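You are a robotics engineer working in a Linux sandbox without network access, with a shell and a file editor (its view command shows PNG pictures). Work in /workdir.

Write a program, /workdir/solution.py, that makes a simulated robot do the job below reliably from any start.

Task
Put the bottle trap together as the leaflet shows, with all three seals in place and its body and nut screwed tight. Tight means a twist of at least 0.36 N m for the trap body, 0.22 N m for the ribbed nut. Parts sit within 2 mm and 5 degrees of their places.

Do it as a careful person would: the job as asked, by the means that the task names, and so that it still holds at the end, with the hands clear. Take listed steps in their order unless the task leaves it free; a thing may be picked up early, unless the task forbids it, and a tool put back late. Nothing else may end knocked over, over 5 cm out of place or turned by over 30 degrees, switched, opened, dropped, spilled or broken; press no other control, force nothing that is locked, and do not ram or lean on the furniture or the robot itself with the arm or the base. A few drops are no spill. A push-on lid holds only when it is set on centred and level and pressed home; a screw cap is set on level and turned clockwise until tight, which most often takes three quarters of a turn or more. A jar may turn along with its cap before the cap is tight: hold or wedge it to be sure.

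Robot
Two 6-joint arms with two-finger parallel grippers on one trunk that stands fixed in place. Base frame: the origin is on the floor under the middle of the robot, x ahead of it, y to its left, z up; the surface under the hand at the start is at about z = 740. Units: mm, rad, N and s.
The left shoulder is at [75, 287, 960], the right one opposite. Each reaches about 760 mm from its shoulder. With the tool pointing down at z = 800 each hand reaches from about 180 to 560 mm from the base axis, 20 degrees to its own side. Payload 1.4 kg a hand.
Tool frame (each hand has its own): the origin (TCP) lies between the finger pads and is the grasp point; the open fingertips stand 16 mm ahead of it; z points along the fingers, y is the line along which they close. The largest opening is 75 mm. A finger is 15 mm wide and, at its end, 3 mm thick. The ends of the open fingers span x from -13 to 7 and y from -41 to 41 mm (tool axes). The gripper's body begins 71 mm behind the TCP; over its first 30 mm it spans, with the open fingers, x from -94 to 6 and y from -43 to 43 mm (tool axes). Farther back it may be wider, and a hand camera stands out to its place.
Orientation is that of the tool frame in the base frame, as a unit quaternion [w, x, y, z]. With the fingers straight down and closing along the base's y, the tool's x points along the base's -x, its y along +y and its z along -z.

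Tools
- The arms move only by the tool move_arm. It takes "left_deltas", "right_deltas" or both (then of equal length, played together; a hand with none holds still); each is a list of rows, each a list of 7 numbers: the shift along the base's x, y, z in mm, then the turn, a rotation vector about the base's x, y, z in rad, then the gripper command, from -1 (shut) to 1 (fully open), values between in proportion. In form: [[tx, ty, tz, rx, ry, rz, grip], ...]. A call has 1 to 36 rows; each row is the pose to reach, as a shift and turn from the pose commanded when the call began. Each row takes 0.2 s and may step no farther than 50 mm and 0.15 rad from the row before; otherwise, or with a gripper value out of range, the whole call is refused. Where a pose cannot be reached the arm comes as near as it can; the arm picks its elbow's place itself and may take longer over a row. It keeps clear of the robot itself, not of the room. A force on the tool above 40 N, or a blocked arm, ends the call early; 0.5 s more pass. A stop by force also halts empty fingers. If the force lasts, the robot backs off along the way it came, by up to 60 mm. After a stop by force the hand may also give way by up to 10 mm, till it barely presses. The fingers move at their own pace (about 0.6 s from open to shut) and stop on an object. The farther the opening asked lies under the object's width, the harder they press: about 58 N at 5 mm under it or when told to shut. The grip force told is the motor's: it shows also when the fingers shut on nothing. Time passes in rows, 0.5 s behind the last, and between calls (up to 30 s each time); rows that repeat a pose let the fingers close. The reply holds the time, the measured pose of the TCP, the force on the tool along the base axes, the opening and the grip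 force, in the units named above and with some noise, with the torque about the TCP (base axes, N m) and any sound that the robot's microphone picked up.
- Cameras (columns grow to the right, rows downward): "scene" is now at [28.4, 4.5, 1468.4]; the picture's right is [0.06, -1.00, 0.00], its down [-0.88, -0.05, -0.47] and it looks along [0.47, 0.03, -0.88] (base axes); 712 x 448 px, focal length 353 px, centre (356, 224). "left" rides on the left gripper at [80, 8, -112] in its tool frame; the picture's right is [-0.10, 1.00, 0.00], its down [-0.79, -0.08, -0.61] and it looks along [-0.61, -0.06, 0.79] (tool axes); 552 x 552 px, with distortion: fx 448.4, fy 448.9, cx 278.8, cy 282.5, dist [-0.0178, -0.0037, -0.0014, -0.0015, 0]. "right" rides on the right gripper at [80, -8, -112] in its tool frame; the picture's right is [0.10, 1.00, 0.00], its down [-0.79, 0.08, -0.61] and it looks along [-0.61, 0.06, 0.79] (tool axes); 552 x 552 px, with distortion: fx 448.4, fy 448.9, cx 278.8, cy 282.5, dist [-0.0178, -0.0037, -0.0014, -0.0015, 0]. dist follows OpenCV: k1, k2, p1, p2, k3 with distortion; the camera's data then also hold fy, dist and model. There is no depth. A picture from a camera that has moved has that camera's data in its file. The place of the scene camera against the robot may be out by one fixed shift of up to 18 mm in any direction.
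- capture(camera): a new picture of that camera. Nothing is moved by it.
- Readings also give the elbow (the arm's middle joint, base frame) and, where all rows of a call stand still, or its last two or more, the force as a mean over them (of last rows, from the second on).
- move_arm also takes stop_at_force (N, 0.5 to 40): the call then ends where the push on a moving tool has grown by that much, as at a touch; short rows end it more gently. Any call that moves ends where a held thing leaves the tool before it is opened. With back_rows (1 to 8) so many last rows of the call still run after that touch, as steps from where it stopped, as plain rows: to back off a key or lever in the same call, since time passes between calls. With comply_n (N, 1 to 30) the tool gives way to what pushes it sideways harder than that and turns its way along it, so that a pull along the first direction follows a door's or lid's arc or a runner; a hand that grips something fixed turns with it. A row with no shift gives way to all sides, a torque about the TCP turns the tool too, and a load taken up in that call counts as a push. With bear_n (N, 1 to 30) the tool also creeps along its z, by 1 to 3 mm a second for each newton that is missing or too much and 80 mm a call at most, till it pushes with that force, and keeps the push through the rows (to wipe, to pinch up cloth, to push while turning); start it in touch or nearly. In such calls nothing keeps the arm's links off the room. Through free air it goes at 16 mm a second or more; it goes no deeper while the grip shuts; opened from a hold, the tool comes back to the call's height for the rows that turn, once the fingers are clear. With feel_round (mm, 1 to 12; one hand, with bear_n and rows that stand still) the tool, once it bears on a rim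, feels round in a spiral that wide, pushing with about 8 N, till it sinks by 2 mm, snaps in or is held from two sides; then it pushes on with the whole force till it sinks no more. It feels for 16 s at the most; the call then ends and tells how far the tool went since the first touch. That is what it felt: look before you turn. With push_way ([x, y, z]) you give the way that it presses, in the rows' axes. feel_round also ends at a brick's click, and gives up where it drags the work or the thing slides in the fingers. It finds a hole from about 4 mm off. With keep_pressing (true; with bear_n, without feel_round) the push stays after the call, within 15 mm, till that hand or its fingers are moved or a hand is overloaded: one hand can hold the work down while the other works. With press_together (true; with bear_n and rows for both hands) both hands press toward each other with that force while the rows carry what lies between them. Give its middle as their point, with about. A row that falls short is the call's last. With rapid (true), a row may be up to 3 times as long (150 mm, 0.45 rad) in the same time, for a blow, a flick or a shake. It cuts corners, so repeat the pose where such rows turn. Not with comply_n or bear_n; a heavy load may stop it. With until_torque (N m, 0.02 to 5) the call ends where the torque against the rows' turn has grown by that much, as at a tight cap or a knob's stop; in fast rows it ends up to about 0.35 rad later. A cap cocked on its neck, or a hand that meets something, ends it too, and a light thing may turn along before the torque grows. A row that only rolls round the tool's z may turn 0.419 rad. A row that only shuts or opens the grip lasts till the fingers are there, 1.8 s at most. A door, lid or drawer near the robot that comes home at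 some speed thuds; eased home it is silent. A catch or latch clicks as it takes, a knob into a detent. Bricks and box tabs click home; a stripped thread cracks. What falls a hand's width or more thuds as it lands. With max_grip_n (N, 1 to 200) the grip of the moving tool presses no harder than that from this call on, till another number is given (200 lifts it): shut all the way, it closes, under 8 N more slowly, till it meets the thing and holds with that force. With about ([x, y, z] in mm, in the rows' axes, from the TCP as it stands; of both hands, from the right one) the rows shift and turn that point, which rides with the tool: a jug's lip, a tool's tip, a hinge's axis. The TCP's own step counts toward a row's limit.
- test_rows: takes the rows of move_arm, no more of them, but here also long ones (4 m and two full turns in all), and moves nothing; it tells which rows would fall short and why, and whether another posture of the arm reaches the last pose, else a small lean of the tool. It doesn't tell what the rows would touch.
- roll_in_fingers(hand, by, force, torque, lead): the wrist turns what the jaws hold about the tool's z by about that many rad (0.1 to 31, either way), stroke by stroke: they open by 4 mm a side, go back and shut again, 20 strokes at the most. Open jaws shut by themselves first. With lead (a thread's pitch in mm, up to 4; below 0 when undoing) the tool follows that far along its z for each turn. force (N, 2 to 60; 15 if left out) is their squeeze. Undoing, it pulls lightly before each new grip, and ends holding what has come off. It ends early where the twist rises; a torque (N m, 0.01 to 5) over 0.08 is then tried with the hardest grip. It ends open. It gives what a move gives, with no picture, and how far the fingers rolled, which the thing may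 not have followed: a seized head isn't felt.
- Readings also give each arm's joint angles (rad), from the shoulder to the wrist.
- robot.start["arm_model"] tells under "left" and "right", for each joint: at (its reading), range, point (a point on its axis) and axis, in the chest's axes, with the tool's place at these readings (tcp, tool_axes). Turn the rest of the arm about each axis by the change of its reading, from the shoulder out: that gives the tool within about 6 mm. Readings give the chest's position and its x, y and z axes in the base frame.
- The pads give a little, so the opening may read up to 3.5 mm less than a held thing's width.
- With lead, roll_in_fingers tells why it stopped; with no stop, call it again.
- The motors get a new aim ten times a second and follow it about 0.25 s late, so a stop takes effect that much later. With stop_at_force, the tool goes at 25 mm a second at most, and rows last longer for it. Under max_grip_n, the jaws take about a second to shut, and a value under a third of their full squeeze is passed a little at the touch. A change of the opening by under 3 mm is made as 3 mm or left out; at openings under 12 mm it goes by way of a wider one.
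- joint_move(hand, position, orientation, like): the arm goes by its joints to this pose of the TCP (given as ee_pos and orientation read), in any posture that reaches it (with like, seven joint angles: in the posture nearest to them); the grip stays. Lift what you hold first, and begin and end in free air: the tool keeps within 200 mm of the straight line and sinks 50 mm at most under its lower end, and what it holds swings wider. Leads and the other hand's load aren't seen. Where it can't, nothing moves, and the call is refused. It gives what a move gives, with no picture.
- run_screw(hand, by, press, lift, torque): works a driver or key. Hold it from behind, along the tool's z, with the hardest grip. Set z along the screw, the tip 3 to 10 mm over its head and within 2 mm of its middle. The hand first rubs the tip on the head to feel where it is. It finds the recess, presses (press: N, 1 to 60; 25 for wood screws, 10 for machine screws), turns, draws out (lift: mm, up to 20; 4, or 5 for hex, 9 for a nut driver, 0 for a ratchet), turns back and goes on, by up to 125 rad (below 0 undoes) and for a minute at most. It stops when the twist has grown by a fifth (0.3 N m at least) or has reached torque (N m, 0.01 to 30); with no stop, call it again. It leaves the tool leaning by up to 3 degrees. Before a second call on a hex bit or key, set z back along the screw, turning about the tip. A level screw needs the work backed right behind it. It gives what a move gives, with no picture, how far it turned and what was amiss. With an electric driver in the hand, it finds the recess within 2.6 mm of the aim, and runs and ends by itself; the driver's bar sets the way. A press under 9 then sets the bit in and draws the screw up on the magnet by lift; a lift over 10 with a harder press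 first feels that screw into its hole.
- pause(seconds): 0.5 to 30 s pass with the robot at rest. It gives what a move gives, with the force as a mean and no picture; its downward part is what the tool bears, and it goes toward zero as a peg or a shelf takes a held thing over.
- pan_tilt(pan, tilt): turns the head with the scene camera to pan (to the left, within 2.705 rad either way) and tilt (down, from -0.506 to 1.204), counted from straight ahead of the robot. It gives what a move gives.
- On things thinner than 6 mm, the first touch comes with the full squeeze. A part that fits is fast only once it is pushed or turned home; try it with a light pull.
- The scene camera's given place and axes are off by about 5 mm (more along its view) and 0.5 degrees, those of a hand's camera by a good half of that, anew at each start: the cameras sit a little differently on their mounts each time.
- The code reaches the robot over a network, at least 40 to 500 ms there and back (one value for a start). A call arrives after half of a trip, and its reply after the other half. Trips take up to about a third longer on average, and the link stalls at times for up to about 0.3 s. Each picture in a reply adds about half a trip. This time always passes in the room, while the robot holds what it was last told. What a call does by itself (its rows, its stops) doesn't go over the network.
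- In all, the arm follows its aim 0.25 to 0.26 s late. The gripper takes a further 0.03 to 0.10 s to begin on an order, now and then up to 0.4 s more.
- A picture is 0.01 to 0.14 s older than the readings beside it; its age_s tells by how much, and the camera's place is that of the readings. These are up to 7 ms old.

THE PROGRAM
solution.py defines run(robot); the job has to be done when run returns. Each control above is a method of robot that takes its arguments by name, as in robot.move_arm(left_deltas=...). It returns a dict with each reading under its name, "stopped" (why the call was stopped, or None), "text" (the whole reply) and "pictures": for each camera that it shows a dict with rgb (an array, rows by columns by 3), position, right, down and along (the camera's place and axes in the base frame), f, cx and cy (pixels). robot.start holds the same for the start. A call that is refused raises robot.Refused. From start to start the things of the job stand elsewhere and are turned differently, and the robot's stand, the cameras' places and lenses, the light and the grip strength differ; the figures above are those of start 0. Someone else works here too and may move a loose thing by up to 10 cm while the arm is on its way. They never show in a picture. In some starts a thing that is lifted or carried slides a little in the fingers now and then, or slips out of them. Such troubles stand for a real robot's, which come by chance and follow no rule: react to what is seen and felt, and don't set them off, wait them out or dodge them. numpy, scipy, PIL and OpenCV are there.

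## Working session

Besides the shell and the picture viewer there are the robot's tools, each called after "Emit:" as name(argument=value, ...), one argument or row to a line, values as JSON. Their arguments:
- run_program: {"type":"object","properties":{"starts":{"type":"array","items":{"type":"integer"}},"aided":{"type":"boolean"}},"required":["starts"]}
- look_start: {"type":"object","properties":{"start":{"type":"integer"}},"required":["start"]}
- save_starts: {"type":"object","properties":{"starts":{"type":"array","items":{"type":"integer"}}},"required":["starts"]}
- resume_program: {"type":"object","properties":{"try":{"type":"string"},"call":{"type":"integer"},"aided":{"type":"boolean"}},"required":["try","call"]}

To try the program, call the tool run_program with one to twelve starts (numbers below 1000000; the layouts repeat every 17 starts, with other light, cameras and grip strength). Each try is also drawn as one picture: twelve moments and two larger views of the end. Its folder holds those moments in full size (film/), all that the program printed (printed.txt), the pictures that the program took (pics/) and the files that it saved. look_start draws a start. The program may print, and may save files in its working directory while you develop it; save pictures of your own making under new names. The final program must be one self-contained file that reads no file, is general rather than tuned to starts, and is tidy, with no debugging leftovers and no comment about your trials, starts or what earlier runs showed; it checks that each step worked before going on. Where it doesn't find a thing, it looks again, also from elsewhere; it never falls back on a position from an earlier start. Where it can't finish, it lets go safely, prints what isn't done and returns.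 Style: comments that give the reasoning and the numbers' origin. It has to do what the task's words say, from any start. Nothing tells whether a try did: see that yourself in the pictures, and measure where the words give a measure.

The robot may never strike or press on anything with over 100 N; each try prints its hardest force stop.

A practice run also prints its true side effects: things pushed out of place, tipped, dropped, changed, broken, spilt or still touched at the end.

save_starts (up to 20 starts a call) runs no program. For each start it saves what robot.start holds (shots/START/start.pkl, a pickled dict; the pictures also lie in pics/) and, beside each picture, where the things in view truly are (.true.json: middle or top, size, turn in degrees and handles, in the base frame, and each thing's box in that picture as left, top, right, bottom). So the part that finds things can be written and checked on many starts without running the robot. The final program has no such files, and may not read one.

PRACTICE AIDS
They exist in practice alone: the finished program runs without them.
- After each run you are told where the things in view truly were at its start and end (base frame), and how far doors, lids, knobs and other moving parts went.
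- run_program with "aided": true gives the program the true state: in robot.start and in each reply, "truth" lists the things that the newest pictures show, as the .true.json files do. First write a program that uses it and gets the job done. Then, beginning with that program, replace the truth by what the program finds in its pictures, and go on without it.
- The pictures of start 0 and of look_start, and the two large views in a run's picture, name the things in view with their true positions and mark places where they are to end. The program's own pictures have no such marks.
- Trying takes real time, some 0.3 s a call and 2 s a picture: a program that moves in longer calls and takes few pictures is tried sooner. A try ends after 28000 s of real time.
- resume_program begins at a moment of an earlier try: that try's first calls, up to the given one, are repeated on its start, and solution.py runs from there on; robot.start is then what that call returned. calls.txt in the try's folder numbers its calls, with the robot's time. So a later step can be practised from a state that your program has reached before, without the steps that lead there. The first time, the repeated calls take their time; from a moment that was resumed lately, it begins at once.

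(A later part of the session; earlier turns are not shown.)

```bash
cd /workdir; cat src/d_arm.py src/e_world.py
```

```text
# ---------------------------------------------------------------------------------------------------------------
# The arms' kinematics.

DOWN = np.diag([-1.0, 1.0, -1.0])  # fingers straight down, closing along the base's y
JOINTS = [0, 1, 3, 4, 5, 6]        # the readings list seven joints; the third does not exist


class Kinematics:
    """A turret, three parallel pitch joints, and two wrist joints whose axes meet in a hub."""
    SQUARE = np.array([0, 0, 1, 1, 1, 0]) * np.pi / 2  # here all axes lie along the base's and the tool is DOWN

    def __init__(self, model, chest):
        self.range = np.array(model["range"])[JOINTS]
        self.at, self.points = np.array(model["at"])[JOINTS], np.array(model["point"])[JOINTS] + chest
        self.axes, self.tool = unit(np.array(model["axis"])[JOINTS]), pose(np.add(model["tcp"], chest))
        tool, points, axes = self.forward(self.SQUARE)
        # Keep the model in its square posture, without the rounding errors that would spoil the inverse.
        self.at, self.points, self.axes, self.tool = self.SQUARE, points, axes.round(), pose(tool[:3, 3], DOWN)
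        self.points[:, 1] = self.tool[1, 3] = points[:, 1].mean()
        self.points[5, 2] = points[4, 2]
        self.signs = self.axes.sum(axis=1)

    def forward(self, q):
        """Tool poses, joint points and joint axes for joint angles (..., 6)."""
        change = (np.asarray(q) - self.at)[..., None, None]
        cross = np.cross(np.eye(3), self.axes[:, None])
        turns = np.eye(3) + np.sin(change) * cross + (1 - np.cos(change)) * (cross @ cross)
        links = np.zeros(turns.shape[:-2] + (4, 4))
        links[..., :3, :3], links[..., 3, 3] = turns, 1
        links[..., :3, 3] = self.points - (turns @ self.points[..., None])[..., 0]
        for k in range(1, 6):
            links[..., k, :, :] = links[..., k - 1, :, :] @ links[..., k, :, :]
        points = (links[..., :3, :3] @ self.points[..., None])[..., 0] + links[..., :3, 3]
        return links[..., 5, :, :] @ self.tool, points, (links[..., :3, :3] @ self.axes[..., None])[..., 0]

    def inverse(self, T):
        """Joint angles (elbow up) for tool poses (..., 4, 4); out of reach, the elbow is beyond its range."""
        turret, shoulder, elbow, wrist, _, hub = self.points
        R = T[..., :3, :3] @ DOWN
        out = T[..., :3, 3] + R @ (hub - self.tool[:3, 3]) - turret
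        yaw = np.arctan2(out[..., 1], out[..., 0])
        c, s = np.cos(yaw)[..., None], np.sin(yaw)[..., None]
        ahead, aside = c * R[..., 0, :] + s * R[..., 1, :], c * R[..., 1, :] - s * R[..., 0, :]
        pitch = np.arctan2(ahead[..., 2], R[..., 2, 2])
        lean, roll = -np.arcsin(np.clip(aside[..., 2], -1, 1)), np.arctan2(aside[..., 0], aside[..., 1])
        # In the arm's plane a vector is the complex number z + ix, and a pitch turns it by that angle.
        upper, fore, neck, start = (v[2] + 1j * v[0] for v in (elbow - shoulder, wrist - elbow, wrist - hub,
                                                               shoulder - turret))
        span = out[..., 2] + 1j * np.hypot(out[..., 0], out[..., 1]) + neck * np.exp(1j * pitch) - start
        bend = np.arccos(np.clip((abs(span) ** 2 - abs(upper) ** 2 - abs(fore) ** 2) / (2 * abs(upper * fore)), -1, 1))
        second = bend - np.angle(fore / upper)
        first = np.angle(span / (upper + fore * np.exp(1j * second)))
        q = self.SQUARE + self.signs * np.stack([yaw, first, second, pitch - first - second, lean, roll], axis=-1)
        q[..., 2] = np.where(bend > 0, q[..., 2], -1)
        return q

    def leeway(self, q):
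        """How far the joints are from their ends, a stretched elbow and an aligned wrist; negative beyond them."""
        low, high = self.range.T + [[0, 0, 0.45, 0, 0.35, 0], [0, 0, 0, 0, -0.35, 0]]
        return np.minimum(q - low, high - q).min(axis=-1)

    def jacobian(self, q):
        """The tool's shift and turn (base axes) per turn of each joint."""
        tool, points, axes = self.forward(q)
        return np.concatenate([np.cross(axes, tool[..., None, :3, 3] - points), axes], axis=-1).swapaxes(-1, -2)

    def weight(self, q):
        """Roughly the torque (N m) of the arm's weight on each joint: 15 N at the elbow, 10 at wrist and hand."""
        tool, points, axes = self.forward(q)
        masses = [(points[..., 2, :], [0, 15, 0, 0, 0, 0]), (points[..., 3, :], [0, 10, 10, 0, 0, 0]),
                  (points[..., 5, :] + 60 * tool[..., :3, 2], [0, 10, 10, 10, 10, 0])]
        return sum(np.sum(np.cross(at[..., None, :] - points, -Z) * axes, axis=-1) * load for at, load in masses) / 1000


def gripper_balls(opening):
    """Balls (x, y, z, radius) in tool axes that fill the fingers, the gripper's body and the camera."""
    rows = [(14.5, 1.5, (-5.5, 0, 5.5)), (7, 2.2, (-11, -3, 5)), (-3, 3, (-20, -8, 4)), (-13, 4, (-27, -12, 3)),
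            (-25, 6, (-34, -16, 1)), (-38, 9, (-42, -22, -2)), (-54, 14, (-35, -7)), (-58, 10, (-84, -60))]
    fingers = [(x, side * (opening / 2 + r), z, r) for side in (1, -1) for z, r, xs in rows for x in xs]
    body = [(x, y, -82, 22) for x in (-72, -44, -16) for y in (-28, 0, 28)] + [(-44, 0, z, 33) for z in (-110, -140)]
    camera = [(x, 0, -125, 14) for x in (5, 30, 55)] + [(86, 0, -120, 27)]
    return np.array(fingers + body + camera, float)


# ---------------------------------------------------------------------------------------------------------------
# Where everything truly is. The arms' readings are off by degrees, so one Kalman filter learns the errors of the
# joints and of the cameras' mounts together with the places of the things, from every picture that is taken.

class Filter:
    SIZE = 160

    def __init__(self):
        self.cov, self.used, self.members = np.zeros((self.SIZE, self.SIZE)), 0, []

    def enrol(self, member, spread):
        slot = slice(self.used, self.used + len(spread))
        self.used, self.cov[slot, slot] = slot.stop, spread
        self.members.append(member)
        return slot

    def relative(self, frame, reference):
        """The frame's pose in the reference's axes, and its nudge per error of the state."""
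        T = inv(reference.pose()) @ frame.pose()
        return T, frame.rate() - adjoint(inv(T)) @ reference.rate()

    def expect(self, frame, reference):
        T, rate = self.relative(frame, reference)
        return T, rate @ self.cov @ rate.T

    def observe(self, frame, reference, seen, info, pull=0, floor=0):
        """Take in that the frame is at pose seen in the reference's axes, with this information matrix."""
        T, rate = self.relative(frame, reference)
        shared = self.cov @ rate.T
        gain = shared @ np.linalg.inv(np.eye(6) + info @ (rate @ shared + floor))
        change = gain @ (info @ gap(T, seen) + pull)
        self.cov -= gain @ info @ shared.T
        self.cov = (self.cov + self.cov.T) / 2
        for member in self.members:
            member.correct(change[member.slot])


class Ground:
    """The base frame."""

    def pose(self):
        return np.eye(4)

    def rate(self):
        return np.zeros((6, Filter.SIZE))


GROUND = Ground()


class Frame:
    """A pose in a parent's axes, whose error is part of the filter's state."""

    def __init__(self, world, parent, local, spread):
        self.world, self.parent, self.local = world, parent, local
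        self.slot = world.enrol(self, spread)

    def pose(self):
        return self.parent.pose() @ self.local

    def rate(self):
        rate = adjoint(inv(self.local)) @ self.parent.rate()
        rate[:, self.slot] += np.eye(6)
        return rate

    def correct(self, change):
        self.local = self.local @ nudge(change)

    def doubt(self, spread):
        self.world.cov[self.slot, self.slot] += spread

    def reset(self, parent, local, spread):
        """Forget what was known."""
        self.parent, self.local = parent, local
        self.world.cov[self.slot] = self.world.cov[:, self.slot] = 0
        self.doubt(spread)

    def hang(self, parent, spread):
        """From now on it moves with another parent; it may have shifted by spread in the change."""
        change = np.eye(Filter.SIZE)
        self.local, change[self.slot] = self.world.relative(self, parent)
        self.parent, self.world.cov = parent, change @ self.world.cov @ change.T
        self.doubt(spread)


class Thing(Frame):
    def __init__(self, world, name, shape):
        super().__init__(world, GROUND, np.eye(4), np.zeros((6, 6)))
        self.name, self.shape = name, shape
        self.found = self.standing = False  # standing: it has been set upright on the board and left there

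    def root(self):
        """The thing that this one is built on."""
        return self.parent.root() if isinstance(self.parent, Thing) else self

    @property
    def known(self):
        return self.root().found


class Hand:
    """An arm as the frame of its tool: true joint angle = reading + offset + drift + play + sag."""
    # Sizes in degrees, from fits to pictures of the board: fixed offsets, errors that change slowly with the
    # posture, backlash, and sag per N m.
    OFFSET, DRIFT, PLAY = (1.0, 1.0, 1.0, 2.0, 2.5, 3.5), (0.1, 0.1, 0.1, 0.2, 0.2, 0.2), (0.05, 0.04, 0.05, 0.1, 0.1, 0.1)
    SAG = (0, 0.1, 0.15, 0.7, 0.7, 0)
    STIFFNESS = np.array([80.0, 80, 80, 10, 10, 10])  # of the motors' control, N m per rad, measured by pressing
    FRICTION = np.array([0.03, 0.28, 0.15, 0.1, 0.08, 0.1]) * DEG  # how far a joint trails its aim, from step tests

    def __init__(self, world, name, start):
        self.world, self.name, self.side = world, name, 1 if name == "left" else -1
        self.kin = Kinematics(start["arm_model"][name], np.array(start["chest position"]))
        self.shoulder = pose(self.kin.points[1])
        self.base = Frame(world, GROUND, self.shoulder, spread_of(6, 1.0))
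        self.errors = np.zeros(24)
        self.sigmas = np.r_[self.OFFSET, self.DRIFT, self.PLAY, self.SAG] * DEG
        self.slot = world.enrol(self, np.diag(self.sigmas ** 2))
        self.q = self.angles(start)
        self.aim, self.grip = self.q, 1.0
        self.load, self.width = None, 0.0  # the part in its fingers, and their opening when they took it
        self.way, self.trim = np.zeros(6), np.zeros(6)  # which way each joint last turned; what its aim lacks
        self.read(start)
        # The camera's given place is off by about 2.5 mm and 0.3 degrees, as the task says.
        self.eye = Frame(world, self, inv(self.kin.forward(self.q)[0]) @ camera_pose(start["pictures"][name]),
                         spread_of(2.7, 0.25))

    def angles(self, reply):
        """The joint angles behind the tool's pose, which is read more finely than they are."""
        w, x, y, z = reply[self.name + "_orientation"]
        return self.kin.inverse(pose(reply[self.name + "_ee_pos"], Rotation.from_quat([x, y, z, w]).as_matrix()))

    def read(self, reply):
        q = self.angles(reply)
        # A move lets part of the drift and the play be forgotten, over some 0.5 rad and 1 degree.
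        way = np.maximum(np.abs(q - self.q) - 0.1 * DEG, 0)
        keep = np.ones(Filter.SIZE)
        keep[self.slot][6:18] = np.exp(-np.r_[np.full(6, np.linalg.norm(way) / 0.5), way / DEG])
        self.world.cov *= np.outer(keep, keep)
        self.world.cov[self.slot, self.slot] += np.diag(self.sigmas ** 2 * (1 - keep[self.slot] ** 2))
        self.errors *= keep[self.slot]
        self.q, self.opening = q, reply[self.name + "_grip_width"]
        self.force = np.array(reply.get(self.name + "_mean force", reply[self.name + "_ft_force"]))
        self.moment = np.array(reply[self.name + "_moment"])
        self.tool = None

    def holds(self):
        return self.opening > self.width / 2

    def correct(self, change):
        self.errors, self.tool = self.errors + change, None

    def bias(self, q):
        return self.errors[:18].reshape(3, 6).sum(axis=0) + self.errors[18:] * self.kin.weight(q)

    def pose(self):
        if self.tool is None:
            self.tool = self.poses(self.q)
        return self.tool

    def poses(self, q):
        """The tool's true poses at these readings."""
        return self.base.pose() @ inv(self.shoulder) @ self.kin.forward(q + self.bias(q))[0]

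    def solve(self, T):
        """The readings at which the tool truly has these poses."""
        q = self.kin.inverse(self.shoulder @ inv(self.base.pose()) @ T)
        return q - self.bias(q)

    def rate(self):
        q = self.q + self.bias(self.q)
        rate = adjoint(inv(self.pose()) @ self.base.pose()) @ self.base.rate()
        joints = np.kron(np.eye(2), self.kin.forward(q)[0][:3, :3].T) @ self.kin.jacobian(q)
        rate[:, self.slot] += np.hstack([joints] * 3 + [joints * self.kin.weight(q)])
        return rate

    def balls(self, q, opening, cargo=np.zeros((0, 3))):
        """Centres (..., n, 3) and radii of balls that fill the gripper, the links and what the hand carries."""
        tool, points, _ = self.kin.forward(q + self.bias(q))
        own = np.vstack([np.c_[cargo, np.zeros(len(cargo))], gripper_balls(opening)])
        elbow, wrist, motor, hub = (points[..., k, None, :] for k in (2, 3, 4, 5))
        share = np.linspace(0, 1, 6)[:, None]
        centres = [own[:, :3] @ tool[..., :3, :3].swapaxes(-1, -2) + tool[..., None, :3, 3], hub, motor,
                   wrist + share * (elbow - wrist)]
        radii = np.r_[own[:, 3], 38, 42, 48, 45, 45, 48, 55, 60]
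        return moved(self.base.pose() @ inv(self.shoulder), np.concatenate(centres, axis=-2)), radii

    def hulls(self):
        """Sets of points whose hulls cover the arm as it stands."""
        centres, radii = self.balls(self.q, self.opening)
        centres, radii = np.vstack([centres, self.shoulder[:3, 3]]), np.r_[radii, 50]
        cube = unit(np.array(np.meshgrid(*[(-1, 0, 1)] * 3), float).reshape(3, -1).T)
        chains = [(-15, -14, -9), (-13, -11), (-10,), (-9, -8, -7), (-7, -2), (-2, -1)]
        return ([moved(self.pose(), points) for points in Fingers(self.opening).corners()],
                [np.vstack([centres[k] + radii[k] * cube for k in chain]) for chain in chains])


def camera_pose(data):
    return pose(data["position"], Rotation.from_matrix(np.c_[data["right"], data["down"], data["along"]]).as_matrix())
```

```bash
cd /workdir; cat src/f_rig.py
```

```text
# ---------------------------------------------------------------------------------------------------------------
# Moving and looking.

def paced(q, poses, shift, angle):
    """Rows along a fine path of joint angles, with steps up to shift (mm) and angle (rad), easing in and out."""
    steps = np.array([gap(a, b) for a, b in zip(poses[:-1], poses[1:])])
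    way = np.r_[0, np.cumsum(np.maximum(np.linalg.norm(steps[:, :3], axis=1) / shift,
                                        np.linalg.norm(steps[:, 3:], axis=1) / angle) + 1e-6)]
    count, speeds = 1, np.zeros(1)
    while speeds.sum() < way[-1]:
        k = np.arange(count)  # no step under 2 mm: the arm does not answer to very small ones
        speeds, count = np.clip(np.minimum((k + 1) / 2.5, (count - k - 0.5) / 3), min(1, 2.2 / shift), 1), count + 1
    marks = np.cumsum(speeds) / speeds.sum() * way[-1]
    return np.stack([np.interp(marks, way, column) for column in q.T], axis=1)


class Rig:
    """The robot with what it knows of itself and of the room."""
    PLATE = (-300, -410, 0), (170, 410, 895)  # the plate that carries the arms, and the trunk below it
    POLE = (-20, -50, 0), (90, 50, 1500)      # the head's mast
    WALL = 505.0, 380.0                       # how far to the right of the board's middle, and of the robot's, it is free

    def __init__(self, robot):
        self.robot, self.world = robot, Filter()
        self.hands = [Hand(self.world, name, robot.start) for name in ("left", "right")]
        self.eyes = {hand.name: hand.eye for hand in self.hands}
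        self.eyes["scene"] = Frame(self.world, GROUND, np.eye(4), np.zeros((6, 6)))
        self.board, self.leaflet = Thing(self.world, "board", BOARD), Thing(self.world, "leaflet", LEAFLET)
        self.parts = {name: Thing(self.world, name, shape) for name, shape in PARTS.items()}

    def other(self, hand):
        return self.hands[hand is self.hands[0]]

    def family(self, part):
        """The part and all that is built together with it."""
        return [other for other in self.parts.values() if other.root() is part.root()]

    def skin(self, parts, frame):
        return np.vstack([np.zeros((0, 3))] + [moved(inv(frame.pose()) @ part.pose(), part.shape.skin) for part in parts])

    def cargo(self, hand):
        """Points on what the hand carries, in tool axes."""
        return self.skin([part for part in self.parts.values() if part.root().parent is hand], hand)

    # -- Room

    def distance(self, points, but=()):
        """From points to the furniture, the robot's stand and the things that lie about."""
        near = [points[..., 2] - TABLE, box_distance(points, *self.PLATE), box_distance(points, *self.POLE)]
        if self.board.known:
            near.append(np.maximum(self.WALL[0] - moved(inv(self.board.pose()), points)[..., 0],
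                                   self.WALL[1] + points[..., 1]))
        # A part that is missing may be standing anywhere.
        near += [points[..., 2] - BOARD_TOP - 2 * part.shape.half for part in self.parts.values()
                 if not part.known and part not in but]
        near = np.min(near, axis=0)
        for thing in [self.board, self.leaflet, *self.parts.values()]:
            if thing.known and thing not in but and thing.root().parent is GROUND:
                local = moved(inv(thing.pose()), points)
                # Only points that can come nearer than 40 mm matter.
                close = (local[..., 2] < 55 if thing is self.board else local[..., 1] > -90 if thing is self.leaflet
                         else np.sum(local ** 2, axis=-1) < (thing.shape.reach + 90) ** 2)
                near[close] = np.minimum(near[close], thing.shape.distance(local[close]))
        return near

    def clearance(self, hand, q, opening=None, cargo=np.zeros((0, 3)), but=()):
        centres, radii = hand.balls(q, hand.opening if opening is None else opening, cargo)
        return (self.distance(centres, but) - radii).min(axis=-1)

    def gaps_to_other(self, hand, centres, radii, stance=None):
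        """From balls of one arm to the other arm, as it stands or at these joint angles."""
        other = self.other(hand)
        theirs, large = other.balls(other.q if stance is None else stance, other.opening, self.cargo(other))
        squares = np.sum(centres ** 2, axis=-1)[..., None] + np.sum(theirs ** 2, axis=-1) - 2 * centres @ theirs.T
        return (np.sqrt(np.maximum(squares, 0)) - large).min(axis=-1) - radii

    def apart(self, hand, q, stance=None):
        return self.gaps_to_other(hand, *hand.balls(q, hand.opening, self.cargo(hand)), stance).min(axis=-1)

    # -- Moving

    def take_reply(self, reply):
        for hand in self.hands:
            hand.read(reply)
        self.reply = reply

    def drive(self, aims, **options):
        """Send rows of joint aims ({hand: rows}) as tool poses. Returns why it stopped early, if it did."""
        count = max(len(rows) for rows in aims.values())
        aims = {hand: np.vstack([rows] + [rows[-1]] * (count - len(rows))) for hand, rows in aims.items()}
        for part in np.array_split(np.arange(count), -(-count // 36)):
            deltas = {}
            for hand, rows in aims.items():
                start, spin, deltas[hand.name + "_deltas"] = hand.kin.forward(hand.aim)[0], np.zeros(3), []
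                for T in hand.kin.forward(rows[part])[0]:
                    short = Rotation.from_matrix(T[:3, :3] @ start[:3, :3].T).as_rotvec()
                    spin = min(short, short - 2 * np.pi * unit(short), key=lambda v: np.linalg.norm(v - spin))
                    deltas[hand.name + "_deltas"].append(np.r_[T[:3, 3] - start[:3, 3], spin, hand.grip].tolist())
            self.take_reply(self.robot.move_arm(**deltas, **options))
            stopped = self.reply["stopped"] or ("out of reach" in self.reply["text"] and "out of reach")
            for hand, rows in aims.items():
                hand.aim = hand.q if stopped else rows[part[-1]]
            if any(hand.load and not hand.holds() for hand in self.hands) or "left the tool" in (stopped or ""):
                raise Stuck("a part slipped out of the fingers")
            if stopped:
                return stopped

    def follow(self, paths, shift=42.0, angle=0.135, free=True, **options):
        """Move along fine paths of joint angles ({hand: path}). Each joint's aim leads it by what friction holds
        it back, and by a trim for the load, which is learnt from how the moves through free air end."""
        aims = {}
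        for hand, path in paths.items():
            rows, aims[hand] = paced(path, hand.kin.forward(path)[0], shift, angle), []
            for step, row in zip(np.diff(np.vstack([hand.q, rows]), axis=0), rows):
                hand.way = np.clip(hand.way + step / (0.15 * DEG), -1, 1)
                aims[hand].append(row + hand.trim + hand.way * hand.FRICTION)
        stopped = self.drive(aims, **options)
        if stopped:
            raise Stuck(stopped)
        for hand, path in paths.items():
            if free:
                hand.trim = np.clip(0.9 * hand.trim + (0.2 if shift > 20 else 0.3) * (path[-1] - hand.q), -DEG, DEG)

    def line(self, hand, *goals):
        """Joint angles along straight lines through these true tool poses."""
        ends = [hand.pose(), *goals]
        path = hand.solve(np.array([between(a, b, share) for a, b in zip(ends[:-1], ends[1:])
                                    for share in np.linspace(0, 1, 12)]))
        if hand.kin.leeway(path[1:]).min() < min(-0.02, hand.kin.leeway(hand.q) - 0.01):
            raise Stuck("a straight move leaves the reach of the arm")
        return path

    def glide(self, hand, *goals, speed=60.0, **options):
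        self.follow({hand: self.line(hand, *goals)}, shift=speed * 0.2, angle=min(0.13, speed * 0.002), **options)

    def route(self, hand, goal):
        """A smooth path to these joint angles that keeps clear of everything, or None. It is a Bezier curve in
        joint space; its inner points are the ends raised, and then scattered more and more."""
        cargo, random = self.cargo(hand), np.random.default_rng(0)
        t = np.linspace(0, 1, 41)[:, None]
        weights = np.hstack([(1 - t) ** 3, 3 * t * (1 - t) ** 2, 3 * t * t * (1 - t), t ** 3])
        ends = np.array([hand.q, goal])
        ups = np.array([np.linalg.lstsq(hand.kin.jacobian(q) * np.r_[1, 1, 1, 50, 50, 50][:, None], np.r_[Z, 0, 0, 0],
                                        rcond=None)[0] for q in ends])
        for scatter in (0, 0.15, 0.3, 0.5, 0.7):
            heights = np.array([(a, b) for a in (0, 60, 130, 220) for b in (0, 60, 130, 220)])
            inner = ends + np.diff(ends, axis=0) * [[1], [-1]] * (heights[..., None] == 0) / 3 + heights[..., None] * ups
            inner = np.repeat(inner, 3 if scatter else 1, axis=0)
            inner = inner + scatter * random.standard_normal(inner.shape)
            paths = weights @ np.concatenate([np.tile(hand.q, (len(inner), 1, 1)), inner,
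                                              np.tile(goal, (len(inner), 1, 1))], axis=1)
            paths = paths[hand.kin.leeway(paths).min(axis=1) >= min(0.02, hand.kin.leeway(ends).min() - 0.005)]
            for path in paths[np.argsort(np.linalg.norm(np.diff(paths, axis=1), axis=2).sum(axis=1))]:
                # 25 mm to spare on the way, for the arm cuts corners; near its ends no less than it has there.
                centres, radii = hand.balls(path, max(hand.opening, 37.5 * (hand.grip + 1)), cargo)
                have = np.minimum(self.distance(centres) - radii, self.gaps_to_other(hand, centres, radii) - 15)
                need = np.min([np.minimum(have[k], 12) - 1 + 0.12 * np.linalg.norm(centres - centres[k], axis=-1)
                               for k in (0, -1)], axis=0)
                if (have >= np.minimum(need, 25)).all():
                    return path

    def travel(self, hand, goals, then=(), first=True):
        """Go to the first of these joint angles to which there is a way, and tell whether there was one. If this arm
        comes first, the other gives way where it would hinder that or the poses to follow."""
        for goal in goals:
            needs = np.array([goal, *(hand.solve(T) for T in then)])
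            path = self.route(hand, goal) if not first or self.apart(hand, needs).min() > 40 else None
            if path is None and first and self.park(self.other(hand)):
                path = self.route(hand, goal)
            if path is not None:
                self.follow({hand: path})
                return True
        return False

    def park(self, *hands):
        """Move arms out to their own sides, where they hide nothing from the head. Tells whether any moved."""
        goals = {hand: hand.solve(pose([250, 30 + hand.side * 330, 990], DOWN)) for hand in hands}
        paths = {hand: self.route(hand, goal) for hand, goal in goals.items() if np.abs(goal - hand.q).max() > 0.1}
        paths = {hand: path for hand, path in paths.items() if path is not None}
        if paths:
            self.follow(paths)
        return bool(paths)

    def relax(self, hand):
        """Aim the joints where they are, so that the arm does not spring when it is let go."""
        hand.way = np.zeros(6)
        self.drive({hand: np.array([hand.q + hand.trim] * 2)})

    def fingers(self, hand, opening, **options):
        hand.grip = float(np.clip(opening / 37.5 - 1, -1, 1))
        return self.drive({hand: hand.aim[None]}, **options)

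    def lean(self, hand, T, force, rows=4, torque=(0, 0, 0), **options):
        """Press with this force, the tool being at pose T. The joints are springs, so each is aimed as far
        beyond as its share of the force takes; a straight line beyond would also push sideways."""
        q = hand.solve(T)
        aim = q + hand.kin.jacobian(q).T @ np.r_[np.array(force) / 1000, torque] / hand.STIFFNESS
        shares = np.linspace(0, 1, rows + 1)[1:, None]
        return self.drive({hand: np.vstack([hand.aim + shares * (aim - hand.aim), aim, aim])}, **options)

    # -- Looking

    def picture(self, camera):
        """A new picture, with the arms masked out."""
        data = self.robot.capture(camera=camera)["pictures"][camera]
        if camera == "scene":  # the task gives its place as off by up to 18 + 5 mm and half a degree
            self.eyes[camera].reset(GROUND, camera_pose(data), spread_of(10, 0.5))
        picture = Picture(data)
        picture.camera, picture.eye = camera, self.eyes[camera]
        self.mask(picture)
        return picture

    def mask(self, picture):
        view = inv(picture.eye.pose())
        for hand in self.hands:
            gripper, links = hand.hulls()
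            for points in gripper + ([] if hand.name == picture.camera else links):
                picture.cover(moved(view, points), 4)

    def blockers(self, view, but):
        return [(part.shape, view @ part.pose()) for part in self.parts.values() if part.known and part is not but]

    def jolt(self, part, shift, degrees):
        """The part may have moved by about this much, with all that is built together with it."""
        root = part.root()
        if root.standing:
            root.doubt(spread_of((shift, shift, 0), (0, 0, 2 * degrees)))
        else:
            lever = adjoint(inv(root.pose()) @ part.pose())
            root.doubt(lever @ spread_of(shift, degrees) @ lever.T)

    def fit(self, picture, thing):
        """The thing's best fit near its expected place, and the error that even a perfect one has."""
        prior, spread = self.world.expect(thing, picture.eye)
        # The outlines are good to 0.2 mm; on a part that is half a degree, and half a percent of its distance.
        floor = spread_of(0.2, 0.1 if thing is self.board else 0.5)
        if thing is not self.board:
            floor[:3, :3] += np.outer(*[0.005 * inv(prior)[:3, 3]] * 2)
        return match(picture, thing.shape, prior, spread + floor, self.blockers(inv(picture.eye.pose()), thing)), floor

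    def measure(self, picture, thing, least=0.35, seek=False):
        """Fit a thing to the picture and take that in. Returns its quality, or None if it is not in view. With seek,
        a poor fit is tried again as if the thing had been pushed."""
        fit, floor = self.fit(picture, thing)
        if fit.count < 20 or fit.share < 0.15:
            return None
        if seek and fit.quality < 0.5:
            before = self.world.cov.copy()
            self.jolt(thing, 5, 8)
            wide = self.fit(picture, thing)[0]
            if wide.share > 0.3 and wide.quality > max(0.42, fit.quality + 0.12):
                self.log("wide", thing.name, fit.quality, wide.quality, gap(fit.pose, wide.pose) / SS)
                fit = wide
            else:
                self.world.cov = before
        if fit.quality < least or fit.surprise > 25:
            return 0.0
        self.world.observe(thing, picture.eye, fit.pose, fit.info, fit.pull, floor)
        return fit.quality

    def look(self, camera, *things):
        """Take a picture and measure the board, these things, and the others that are in view."""
        picture = self.picture(camera)
        self.measure(picture, self.board)
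        seen = {thing: self.measure(picture, thing, seek=True) for thing in things}
        return {part: seen[part] if part in seen else self.measure(picture, part, 0.5)
                for part in self.parts.values() if part.known}

    def calibrate_mounts(self):
        """The fingers in the first pictures tell where each camera sits on its hand."""
        for hand in self.hands:
            prior, spread = self.world.expect(hand, hand.eye)
            fit = match(Picture(self.robot.start["pictures"][hand.name]), Fingers(hand.opening), prior, spread)
            if fit.quality > 0.5:
                self.world.observe(hand, hand.eye, fit.pose, fit.info, fit.pull, spread_of(0.3, 0.2))
```

```bash
cd /workdir; cat src/g_find.py
```

```text
# ---------------------------------------------------------------------------------------------------------------
# Finding things whose places are not known.

def yaws(count):
    return [turn(Z * 2 * np.pi * k / count) for k in range(count)]


def level_spread(T, across, height, tilt, yaw):
    """A spread given in level axes at T's origin, as one in T's own axes."""
    R = np.kron(np.eye(2), T[:3, :3].T)
    return R @ spread_of((across, across, height), (tilt, tilt, yaw)) @ R.T


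def sweep(picture, view, shape, start, offsets):
    """Slide a shape's edges from pose start over these level offsets. Returns the best score and its pose."""
    outline = Outline(picture, shape, view @ start, rough=True)
    few = slice(None, None, len(outline.pixels) // 70 + 1)
    if len(outline.pixels) < 12:
        return 0.0, start
    pixels = outline.pixels[few] + np.moveaxis(outline.flow[few, :, :3] @ (offsets @ start[:3, :3]).T, 2, 0)
    scores = balanced(picture.support(pixels, outline.inward[few], outline.paints[few]), outline.lengthwise[few])
    return float(scores.max()), pose(offsets[scores.argmax()]) @ start


def alike(A, B):
    return np.linalg.norm((A - B)[:3, 3]) < 15 and A[:3, 2] @ B[:3, 2] > 0.9


def grid(half_x, half_y, step):
    xs, ys = (np.arange(-(half // step), half // step + 1) * step for half in (half_x, half_y))
    return np.array([(x, y, 0.0) for x in xs for y in ys])


TILE = grid(45, 45, 5)


def attitudes(part, fallen):
    """The ways in which a part may be laid out, and with fallen also those in which a fall may leave it."""
    quarter, half = turn(X * np.pi / 2), turn(X * np.pi)
    standing = [np.eye(3)] + [R @ turn(X * 18 * DEG) for R in yaws(6)]  # also with one side on the board's edge
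    lying = [R @ quarter for R in yaws(24)]
    usual, rare = {"body": (lying + [R @ turn(Z * np.pi) for R in lying], yaws(18)),
                   "tube": (standing[:1] + lying, []), "pipe": (standing[:1] + lying, [half]),
                   "cup": (standing, lying + [half]), "nut": (standing, [half])}.get(part.name, (standing, []))
    return usual + rare * fallen


class Guess:
    """A pose at which a part may be, with how well and how much of it fitted in each picture; near ones count more."""

    def __init__(self, part, T):
        self.part, self.pose, self.spread, self.fits = part, T, level_spread(T, 4, 6, 5, 5), [(0.0, 0.0, 0.01)]

    def score(self):
        likeness, share, weight = np.array(self.fits).T
        return float(np.average(likeness, weights=weight) * min(1, share.max() / 0.75))


class Finder(Rig):
    RAY = unit(np.array([0, -0.27, 1]))  # in a hand's picture, the direction that its fingers leave freest
    SIGHTS = np.array([pose(rotation=around @ turn(Y * (180 - slant) * DEG) @ roll)
                       for around in yaws(18) for slant in (12, 25, 38, 50, 62, 74) for roll in yaws(12)])

    def viewpoints(self, hand, target, distances, wish, stances=()):
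        """A few sets of joint angles from which the hand's camera sees the target, from near and from about the
        direction wished. They keep clear of the other arm in these stances."""
        found, missing = [], [part for part in self.parts.values() if not part.known]
        for distance in distances:
            cameras = pose(target) @ self.SIGHTS @ pose(-distance * Z, swing(self.RAY, Z))
            q = hand.solve(cameras @ inv(hand.eye.local))
            leeway = hand.kin.leeway(q)
            q, eyes, leeway = q[leeway > 0.03], cameras[leeway > 0.03, :3, 3], leeway[leeway > 0.03]
            room = self.clearance(hand, q, cargo=self.cargo(hand))
            sight = target + np.linspace(55 / distance, 0.6, 8)[:, None, None] * (eyes - target)
            clear = self.distance(sight, missing)
            for stance in stances:
                room = np.minimum(room, self.apart(hand, q, stance) - 10)
                clear = np.minimum(clear, self.gaps_to_other(hand, sight, 0, stance))
            score = (unit(eyes - target) @ unit(wish) + np.minimum(leeway, 0.2) + np.minimum(room, 40) / 200 - distance / 300
                     - 0.04 * np.linalg.norm(q - hand.q, axis=1) + np.minimum(clear.min(axis=0), 25) / 50)
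            found += zip(score[room > 20], q[room > 20])
        return [q for _, q in sorted(found, key=lambda option: -option[0])[:20:5]]

    def overview(self, pan=0.0):
        """A picture from the head, with the arms out of the way."""
        self.park(*self.hands)
        self.take_reply(self.robot.pan_tilt(pan=pan, tilt=1.1))
        return self.picture("scene")

    def adopt(self, picture, thing, starts, spread):
        """Take the best fit from these poses, with a loose prior, as the thing's place."""
        view = inv(picture.eye.pose())
        fit = max((match(picture, thing.shape, view @ T, spread) for T in starts), key=lambda fit: fit.quality)
        if fit.quality > 0.3:
            found = picture.eye.pose() @ fit.pose
            thing.reset(GROUND, pose(np.r_[found[:2, 3], starts[0][2, 3]], swing(found[:3, 2], Z) @ found[:3, :3]), spread)
            self.world.observe(thing, picture.eye, fit.pose, fit.info, fit.pull, spread_of(1, 0.3))
            thing.found = True

    def find_board(self, picture):
        """The board is the large brown patch. The rails tell which way round it lies."""
        camera = picture.eye.pose()
        tint = np.log((picture.rgb[..., 0] + 8) / (picture.rgb[..., 2] + 8))
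        brown = cv2.morphologyEx(np.uint8(tint - np.median(tint) > 0.3), cv2.MORPH_OPEN, np.ones((3, 3)))
        v, u = np.nonzero(brown)
        rays = np.c_[(np.c_[u, v] - picture.centre) / picture.f, np.ones(len(u))] @ camera[:3, :3].T
        points = camera[:3, 3] + rays * (BOARD_TOP - camera[2, 3]) / rays[:, 2:]
        labels = cv2.connectedComponents(brown)[1][v, u]
        near = np.hypot(points[:, 0] - 400, points[:, 1]) < 350  # where both arms can work
        if near.sum() > 1000:
            patch = np.float32(points[labels == np.bincount(labels[near]).argmax(), :2])
            middle, (width, height), degrees = cv2.minAreaRect(patch)
            starts = [pose((*middle, BOARD_TOP), turn(Z * (degrees + 90 * (width < height) + flip) * DEG))
                      for flip in (0, 180)]
            self.adopt(picture, self.board, starts, spread_of((14, 14, 0.1), (0.03, 0.03, 1.5)))

    def find_leaflet(self, picture):
        """It stands behind the board, about facing it."""
        view = inv(picture.eye.pose())
        tries = [sweep(picture, view, LEAFLET, self.board.pose() @ pose((x, y, TABLE - BOARD_TOP), turn(Z * yaw * DEG)),
                       grid(30, 30, 5)) for x in range(-120, 121, 60) for y in (190, 250, 310) for yaw in range(-18, 19, 2)]
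        best = max(tries, key=lambda found: found[0])[1]
        self.adopt(picture, self.leaflet, [best], spread_of((8, 8, 0.5), (0.5, 0.1, 1.5)))

    def begin(self):
        """Find the board and the leaflet from the head."""
        self.calibrate_mounts()
        for pan in (0.0, 0.3, -0.3):
            picture = self.overview(pan)
            if not self.board.known:
                self.find_board(picture)
            if self.board.known and not self.leaflet.known:
                self.find_leaflet(picture)
            if self.leaflet.known:
                return
        raise Stuck("the board and its leaflet were not found")

    def snapshot(self, target, distance, wish):
        """A picture of a place from an empty hand, with its view in the board's axes; None if none can get there."""
        for hand in sorted(self.hands, key=lambda hand: -hand.side * target[1]):
            if not hand.load and self.travel(hand, self.viewpoints(hand, target, (distance, distance + 50), wish)):
                picture = self.picture(hand.name)
                self.measure(picture, self.board, 0.3)
                picture.view = inv(picture.eye.pose()) @ self.board.pose()
                return picture

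    def sightings(self, picture, part, turns, tiles):
        """The few poses at which the part's edges best fit a picture, sought tile by tile."""
        view, skin = picture.view @ inv(self.board.pose()), self.skin(self.family(part), part)
        corners = picture.project(moved(view, tiles[:, None] + grid(30, 30, 30) + 15 * Z))
        found = [sweep(picture.coarse(), view, part.shape, pose(tile - (skin @ R[2]).min() * Z, R), TILE)
                 for tile in tiles[picture.shows(corners).any(axis=1)] for R in turns]
        chosen = []
        for score, T in sorted(found, key=lambda hit: -hit[0]):
            if len(chosen) < 3 and score > 0.12 and not any(alike(T, other) for other in chosen) and self.vacant(part, T):
                chosen.append(T)
        # The two ends of a lying part look much the same from afar.
        return chosen + [T @ pose(rotation=turn(X * np.pi)) for T in chosen[:1] if abs(T[2, 2]) < 0.5]

    def vacant(self, part, T):
        """Whether the part could be at this pose, for all that is known to be there; depth is good to some 10 mm."""
        skin = moved(T, part.shape.skin)
        return (min(skin[:, 2].min() - TABLE, LEAFLET.distance(moved(inv(self.leaflet.pose()), skin)).min()) > -12
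                and self.distance(T[None, :3, 3], self.parts.values())[0] > -3
                and not any(other.known and np.linalg.norm((other.pose() - T)[:3, 3]) < 30
                            for other in self.parts.values()))

    def test(self, guess, picture, fresh):
        """Fit a guess to one more picture."""
        view = picture.view @ inv(self.board.pose())
        shape, T, blockers = guess.part.shape, view @ guess.pose, self.blockers(view, guess.part)
        spread = guess.spread + spread_of(1.0, 1.0)
        fit = match(picture, shape, T, spread, blockers) if fresh else Fit(picture, shape, T, T, spread, blockers, (8, 4))
        if fit.share > 0.3:
            guess.fits.append((fit.likeness, fit.share, fit.share * (300 / np.linalg.norm(T[:3, 3])) ** 2))
            if fit.quality > 0.35:
                guess.pose, guess.spread = inv(view) @ fit.pose, np.linalg.inv(np.linalg.inv(guess.spread) + fit.info)

    def put_on_map(self, part, T):
        """The part was seen at pose T. One that stands level does so on the table or the board, a seal also on rails."""
        root, spread = part.root(), level_spread(T, 3, 4, 4, 4)
        foot = T[2, 3] + (self.skin(self.family(part), part) @ T[2, :3]).min()
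        floors = [TABLE, BOARD_TOP] + [BOARD_TOP + 9] * (part.shape.paint != "plain")
        floor = min(floors, key=lambda height: abs(height - foot))
        if T[2, 2] > np.cos(6 * DEG) and abs(floor - foot) < 4:
            T = pose(T[:3, 3] + (floor - foot) * Z, swing(T[:3, 2], Z) @ T[:3, :3])
            spread = level_spread(T, 3, 2, 1.5, 3)
        offset = inv(root.pose()) @ part.pose()
        root.reset(self.board, inv(self.board.pose()) @ T @ inv(offset), adjoint(offset) @ spread @ adjoint(offset).T)
        root.hang(GROUND, 0)
        root.found = True

    def survey(self, parts, cells, wish, fallen):
        """Look at these places until the parts are found. A true fit scores 0.45 to 0.9 and a chance one mostly under
        0.4, so the best fit of all is inspected from near by and then taken, which rules out its rivals there."""
        pictures, guesses, inspected = [], [], []
        tiles = grid(540, 360, 90)
        tiles[box_distance(tiles[:, :2], -BOARD.HALF, BOARD.HALF) > 0, 2] = TABLE - BOARD_TOP
        tiles, cells = moved(self.board.pose(), tiles), cells[self.distance(cells, self.parts.values()) > 5]
        tiles = tiles[np.abs(tiles[:, None] - cells)[..., :2].max(axis=2).min(axis=1) < 45]
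        while not all(part.known for part in parts):
            guesses = [guess for guess in guesses if not guess.part.known and self.vacant(guess.part, guess.pose)]
            best = max(guesses, key=Guess.score, default=None)
            if best and best.score() > (0.47 if len(cells) else 0.35):
                target, distance = best.pose[:3, 3], 260
                if best.score() > 0.7 or any(np.linalg.norm(target - place) < 30 for place in inspected):
                    self.log("found", best.part.name, best.score(), (inv(self.board.pose()) @ best.pose)[:3, 3], best.pose[:3, 2] * 10, [(round(g.score(), 2), g.part.name) for g in guesses[:4] if g is not best])
                    self.put_on_map(best.part, best.pose)
                    continue
                # From the side, where its length shows, and from another way than before.
                side = unit(np.cross(Z, best.pose[:3, 2] + 0.2 * Y))
                way = Z + 0.7 * side * np.sign(side @ ([370, 0, 0] - target))
                inspected.append(target)
            elif len(cells):
                crowd = np.sum(np.linalg.norm(cells[:, None] - cells, axis=2) < 110, axis=1)
                target, distance, way = cells[crowd.argmax()], 370, wish
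            else:
                return
            cells = cells[np.linalg.norm(cells - target, axis=1) > 45]
            picture = self.snapshot(target, distance, way)
            self.log("snapshot", moved(inv(self.board.pose()), target), distance, len(cells), picture and picture.camera)
            if picture:
                around = moved(picture.view @ inv(self.board.pose()), cells[:, None] + grid(25, 25, 25))
                cells = cells[picture.shows(picture.project(around)).mean(axis=1) < 0.85]
                guesses = self.revise(guesses, [picture] + pictures, parts, fallen, tiles)
                pictures = [picture] + pictures[:5]

    def revise(self, guesses, pictures, parts, fallen, tiles):
        """The best guesses, once the first of these pictures has been taken into account."""
        new = [Guess(part, T) for part in parts if not part.known
               for T in self.sightings(pictures[0], part, attitudes(part, fallen), tiles)]
        for guess in guesses + new:
            self.test(guess, pictures[0], True)
        for guess in new:
            for picture in pictures[1:]:
                if guess.score() > 0.3:
                    self.test(guess, picture, False)
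        pictures[0].maps, pictures[0].small = {}, None
        kept = []
        for guess in sorted(guesses + new, key=Guess.score, reverse=True):
            if guess.score() > 0.3 and self.vacant(guess.part, guess.pose) and not any(
                    guess.part is old.part and alike(guess.pose, old.pose) for old in kept):
                kept.append(guess)
        return kept[:12]

    def find(self, parts, near=None):
        """Find parts round the place where they were lost, else on all the board and beside it, from two sides."""
        whole = moved(self.board.pose(), grid(360, 200, 40) + 15 * Z)
        if near is not None:
            self.survey(parts, np.r_[near[:2], BOARD_TOP + 15] + grid(120, 120, 40), Z - 0.3 * X, True)
        self.survey(parts, whole, Z - 0.3 * X, near is not None)
        self.survey(parts, whole, Z + 0.3 * X, True)
        if not all(part.known for part in parts):
            raise Stuck("not found: " + ", ".join(part.name for part in parts if not part.known))
```

```bash
cd /workdir; cat src/h_hands.py
```

```text
# ---------------------------------------------------------------------------------------------------------------
# Picking up and setting down.

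ROLLS = np.array([pose(rotation=R) for R in yaws(24)])
STANDOFF = pose(-50 * Z)  # from here the tool comes in along its fingers


class Grasp:
    """How the fingers take a part: they close across its axis, or on a ring's wall at that radius, with their
    lowest corner at height tip. It lists the tool's poses in the part's axes, by tilt and by roll."""

    def __init__(self, tip, width, force, wall=0.0, play=14.0):
        self.tip, self.width, self.force, self.opening = tip, width, force, min(75.0, width + play)
        kinds = [(side, k * 15 * DEG) for side in sorted({wall, -wall}) for k in range(-11, 13)]
        self.tilts = np.array(kinds)[:, 1:]
        # The pads' ends are 14 mm squares, 9 mm ahead of the TCP.
        self.poses = np.array([ROLLS @ pose((0, side, tip + 7 * (abs(np.sin(tilt)) + abs(np.cos(tilt)))),
                                            turn(Y * tilt) @ DOWN) @ pose(-9 * Z) for side, tilt in kinds])
        self.plumb, self.level = self.poses[11, 0], self.poses[17]  # tilted by 0 and by 90 degrees


# The first grasp is the one to fit the part with; the long parts have another for laying them elsewhere.
GRASPS = {
    "cup": [Grasp(5.0, 60.0, 20)],
    "seal": [Grasp(-3.0, 3.4, 20, wall=28.35)],
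    "body": [Grasp(28.0, 44.4, 50, play=20)],
    "tube": [Grasp(41.0, 37.4, 30, play=20), Grasp(-15.0, 31.7, 30, play=20)],
    "cone": [Grasp(0.0, 5.5, 20, wall=19.25)],
    "nut": [Grasp(-4.0, 52.6, 30)],
    "pipe": [Grasp(28.0, 48.0, 30, play=18), Grasp(-10.0, 31.8, 30, play=20)],
    "washer": [Grasp(-2.5, 6.6, 20, wall=17.1, play=12)],
}
Plan = collections.namedtuple("Plan", "worth ease hand grasp tool")


def coaxial(T, target):
    """Pose T brought to the target's place and axis, with the least turn."""
    return pose(target[:3, 3], swing(T[:3, 2], target[:3, 2]) @ T[:3, :3])


class Handler(Finder):
    def ease(self, hand, poses, opening, but=()):
        """How well the arm can stand at these poses: 1 with all the room and leeway wished, under 0 not at all.
        The farther a spot of the arm is from the fingertips, the less surely its place is known."""
        q = hand.solve(poses)
        ease = np.minimum(hand.kin.leeway(q) / 0.25, 1)
        able = ease > 0
        if able.any():
            centres, radii = hand.balls(q[able], opening)
            far = np.linalg.norm(centres - (poses[able] @ [0, 0, 14, 1])[:, None, :3], axis=-1) - opening / 2
            wished = 3 + 0.15 * np.clip(far, 0, 200)
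            ease[able] = np.minimum(ease[able], ((self.distance(centres, but) - radii) / wished).min(axis=-1) - 0.25)
        return ease

    def access(self, hand, poses, opening, rise, but, wanted=True):
        """The ease of the wanted poses, of coming to them along the fingers and of rising straight up from them."""
        ease = np.where(wanted, np.ones(poses.shape[:-2]), -1.0)
        for stage in (raised(poses, 3), poses @ STANDOFF, raised(poses, rise)):
            able = ease > 0
            if able.any():
                ease[able] = np.minimum(ease[able], self.ease(hand, stage[able], opening, but))
        return ease

    def unhindered(self, part, grasp):
        """Which of a grasp's poses touch the part, and what is built on it, with nothing but the pads."""
        free = np.ones(grasp.poses.shape[:2], bool)
        for opening in (grasp.width, grasp.opening):
            balls = gripper_balls(opening)
            balls = balls[balls[:, 2] < 0]
            for member in self.family(part):
                poses = inv(member.pose()) @ part.pose() @ grasp.poses[free]
                centres = balls[:, :3] @ poses[:, :3, :3].swapaxes(1, 2) + poses[:, None, :3, 3]
                free[free] = (member.shape.distance(centres) - balls[:, 3]).min(axis=1) > -0.6
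        return free

    def any_roll(self, part, T):
        """Whether the part's turn about its axis does not matter at pose T: a lying body needs its outlet sideways."""
        return T[2, 2] > 0.5 or self.parts["body"] not in self.family(part)

    def plans(self, part, sources, targets, rise=25, grasps=1):
        """The best Plan to take the part from each source pose to each target."""
        family, found = self.family(part), []
        for hand, grasp in itertools.product(self.hands, GRASPS[part.name][:grasps]):
            free = self.unhindered(part, grasp)
            takes = [self.access(hand, T @ grasp.poses, grasp.opening, 25, family, free) for T in sources]
            useful = np.max(takes, axis=(0, 2))[:, None] > 0
            leaves = [self.access(hand, T @ grasp.poses, grasp.opening, rise, family, useful) for T in targets]
            leaves = [leave.max(axis=1, keepdims=True) if self.any_roll(part, T) else leave
                      for leave, T in zip(leaves, targets)]
            found.append([])
            for source, take in zip(sources, takes):
                # Between equals: straight on the part's axis, which holds it best, and far from the joints' ends.
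                liking = 0.1 * np.clip(hand.kin.leeway(hand.solve(source @ grasp.poses)), 0, 1) - 0.25 * np.abs(grasp.tilts)
                for leave in leaves:
                    ease = np.minimum(take, leave)
                    worth = np.where(ease > 0, ease + 0.05 * (take + leave) + liking * np.minimum(2 * ease, 1), -1)
                    k = np.unravel_index(worth.argmax(), worth.shape)
                    found[-1].append(Plan(worth[k], ease[k], hand, grasp, grasp.poses[k]))
        return [max(rivals, key=lambda plan: plan.worth) for rivals in zip(*found)]

    def spots(self, part, radius, count):
        """Some places on the bare board for a thing of this radius, the roomiest first, with the room there."""
        local = grid(*(BOARD.HALF - radius - 15), 10)
        points = moved(self.board.pose(), local[BOARD.fittings_distance(local) > radius + 12])
        others = [other for other in self.parts.values() if other.root() is not part.root() and other.root().parent is GROUND]
        skins = self.skin(others, GROUND)
        room = np.linalg.norm(points[:, None, :2] - skins[:, :2], axis=2).min(axis=1, initial=200) - radius
        # Both arms work best about 300 mm ahead of their shoulders.
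        liking = np.minimum(room, 70) - 0.1 * np.hypot(points[:, 0] - 370, np.abs(points[:, 1]) - 200)
        chosen = []
        for k in np.argsort(-liking):
            if room[k] > 12 and len(chosen) < count and all(np.linalg.norm(points[k] - points[j]) > 65 for j in chosen):
                chosen.append(k)
        return points[chosen], room[chosen]

    def resting(self, part, spot, attitude=np.eye(3)):
        return pose(spot - (self.skin(self.family(part), part) @ attitude[2]).min() * Z, attitude)

    def settle(self, hand, T, tolerance, back=Z):
        """Go to pose T. Every move ends about 0.5 mm off by chance, so hop back and in till one ends near enough."""
        self.glide(hand, T)
        for _ in range(4):
            miss = ((hand.pose() - T) @ [0, 0, 10, 1])[:3]
            if np.linalg.norm(miss - 0.5 * (miss @ back) * back) < tolerance:
                return
            self.glide(hand, pose(6 * back) @ T, T, speed=40)

    def holder(self, part):
        return next((hand for hand in self.hands if hand.load and hand.load.root() is part.root()), None)

    def lose(self, part):
        """The part is not where it should be; unless a hand has it, it will have to be found."""
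        if not self.holder(part):
            part.root().hang(GROUND, 0)
            part.root().found = part.root().standing = False
        return Stuck("the %s is not where it was" % part.name)

    def close_in(self, hand, part, grasp, tool, then=()):
        """Bring the open fingers round the part, to this pose of the tool in its axes."""
        hand.grip = grasp.opening / 37.5 - 1
        T = part.pose() @ tool
        if not self.travel(hand, [hand.solve(T @ STANDOFF)], [T, *then], first=not self.holder(part)):
            raise Stuck("no way to the " + part.name)
        for standoff, tolerance in ((22, 2.5), (0, 0.8 if grasp.width < 10 else 1.5)):
            self.jolt(part, 1.5, 2)
            seen = self.look(hand.name, part)
            self.log("close in", part.name, seen[part])
            if not any(seen[member] for member in self.family(part)):
                raise self.lose(part)
            self.settle(hand, part.pose() @ tool @ pose(-standoff * Z), tolerance, -T[:3, 2])

    def clasp(self, hand, part, grasp, force):
        """Shut the fingers and check by their opening that they have the part; the pads give by up to 3.5 mm."""
        self.fingers(hand, 0, max_grip_n=force)
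        self.log("clasp", part.name, hand.opening, self.reply[hand.name + "_finger_force"])
        if not max(grasp.width - 3.5, grasp.width / 2) < hand.opening < grasp.width + 3.5:
            self.fingers(hand, grasp.opening)
            self.jolt(part, 4, 5)
            raise Stuck("the fingers missed the " + part.name)
        hand.load, hand.width = part, hand.opening

    def unclasp(self, hand, opening):
        self.relax(hand)
        hand.load = None
        self.fingers(hand, opening)

    def pass_to(self, part, parent):
        """From now on the part moves with this hand or stays on the ground; the change shifts it a little."""
        part.root().hang(parent, 0)
        part.root().standing = False
        self.jolt(part, 1.5, 2.5)

    def pick(self, part, plan):
        hand = plan.hand
        self.close_in(hand, part, plan.grasp, plan.tool)
        self.clasp(hand, part, plan.grasp, plan.grasp.force)
        self.pass_to(part, hand)
        self.glide(hand, raised(hand.pose(), 25))
        seen = self.look(hand.name, part)
        self.log("held", part.name, seen[part], gap(inv(plan.tool), inv(hand.pose()) @ part.pose()) / SS)
        return hand

    def aimed(self, hand, target):
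        """The tool's pose that puts what it holds on the target's place and axis."""
        return coaxial(hand.load.pose(), target) @ inv(hand.load.pose()) @ hand.pose()

    def roll_ease(self, hand, target, rise):
        """The tool's poses that put what it holds at the target, all round its axis, and their ease."""
        poses = target @ ROLLS[:None if self.any_roll(hand.load, target) else 1] @ inv(hand.load.pose()) @ hand.pose()
        return poses, self.access(hand, poses, hand.width + 18, rise, self.family(hand.load))

    def carry(self, hand, target, rise):
        """Bring what the hand holds to this height over the target pose. Returns the tool's pose at the target."""
        poses, ease = self.roll_ease(hand, target, rise)
        order = np.argsort(-ease - 0.1 * hand.kin.leeway(hand.solve(poses)))[:np.minimum(np.sum(ease > 0), 3)]
        self.log("carry", hand.load.name, ease.max())
        for T in poses[order]:
            if self.travel(hand, [hand.solve(raised(T, rise))], [T]):
                return T
        raise Stuck("no way to take the %s to its place" % hand.load.name)

    def release(self, hand):
        part = hand.load
        self.unclasp(hand, hand.width + 16)
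        self.pass_to(part, GROUND)
        self.glide(hand, hand.pose() @ STANDOFF)

    def set_down(self, hand, target):
        """Put what the hand holds on the board. Aimed 1.5 mm too low, the soft arm leans on it with about 1 N."""
        part = hand.load
        self.carry(hand, target, 25)
        self.jolt(part, 1.5, 2.5)
        self.look(hand.name, part)
        self.glide(hand, raised(self.aimed(hand, target), 4))
        self.glide(hand, raised(self.aimed(hand, target), -1.5), speed=30, free=False)
        self.release(hand)
        seen = self.look(hand.name, part)
        self.log("set down", part.name, seen[part], gap(target, part.pose()) / SS)
        if not any(seen[member] for member in self.family(part)):
            raise self.lose(part)

    def relay(self, part, target, rise):
        """The best place to put the part on its way: the Plan to get it there, the pose, and the ease of both legs."""
        stops = [self.resting(part, spot) for spot in self.spots(part, 30, 4)[0]]
        if part.shape.half > 20:  # long enough to lie still on its side
            now = part.pose()[:3, :3]
            lying = swing(now[:, 2], now[:, 2] * [1, 1, 0] + 0.01 * X) @ now
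            radius = np.linalg.norm(self.skin(self.family(part), part), axis=1).max()
            stops += [self.resting(part, spot, R @ lying) for spot in self.spots(part, radius, 3)[0] for R in yaws(8)]
        legs = zip(self.plans(part, [part.pose()], stops, grasps=2), self.plans(part, stops, [target], rise), stops)
        first, second, stop = max(legs, key=lambda leg: min(leg[0].worth, leg[1].worth) + 0.2 * leg[1].worth)
        return first, stop, min(first.ease, second.ease)

    def fetch(self, part, target, rise):
        """Pick the part up so that it can be put at the target; if no hand can do that, by way of another place."""
        plan, = self.plans(part, [part.pose()], [target], rise)
        if plan.ease < 0.3:
            first, stop, ease = self.relay(part, target, rise)
            self.log("relay", part.name, plan.ease, ease, first.hand.name, stop[:3, 3], stop[:3, 2])
            if ease > max(plan.ease, 0) + 0.1:
                self.set_down(self.pick(part, first), stop)
                plan, = self.plans(part, [part.pose()], [target], rise)
        self.log("plan", part.name, plan.ease, plan.hand.name, "tilt", angle_between(plan.tool[:3, 2], -Z) / DEG)
        if plan.ease <= 0:
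            raise Stuck("no hand can take the %s to its place" % part.name)
        return self.pick(part, plan)
```

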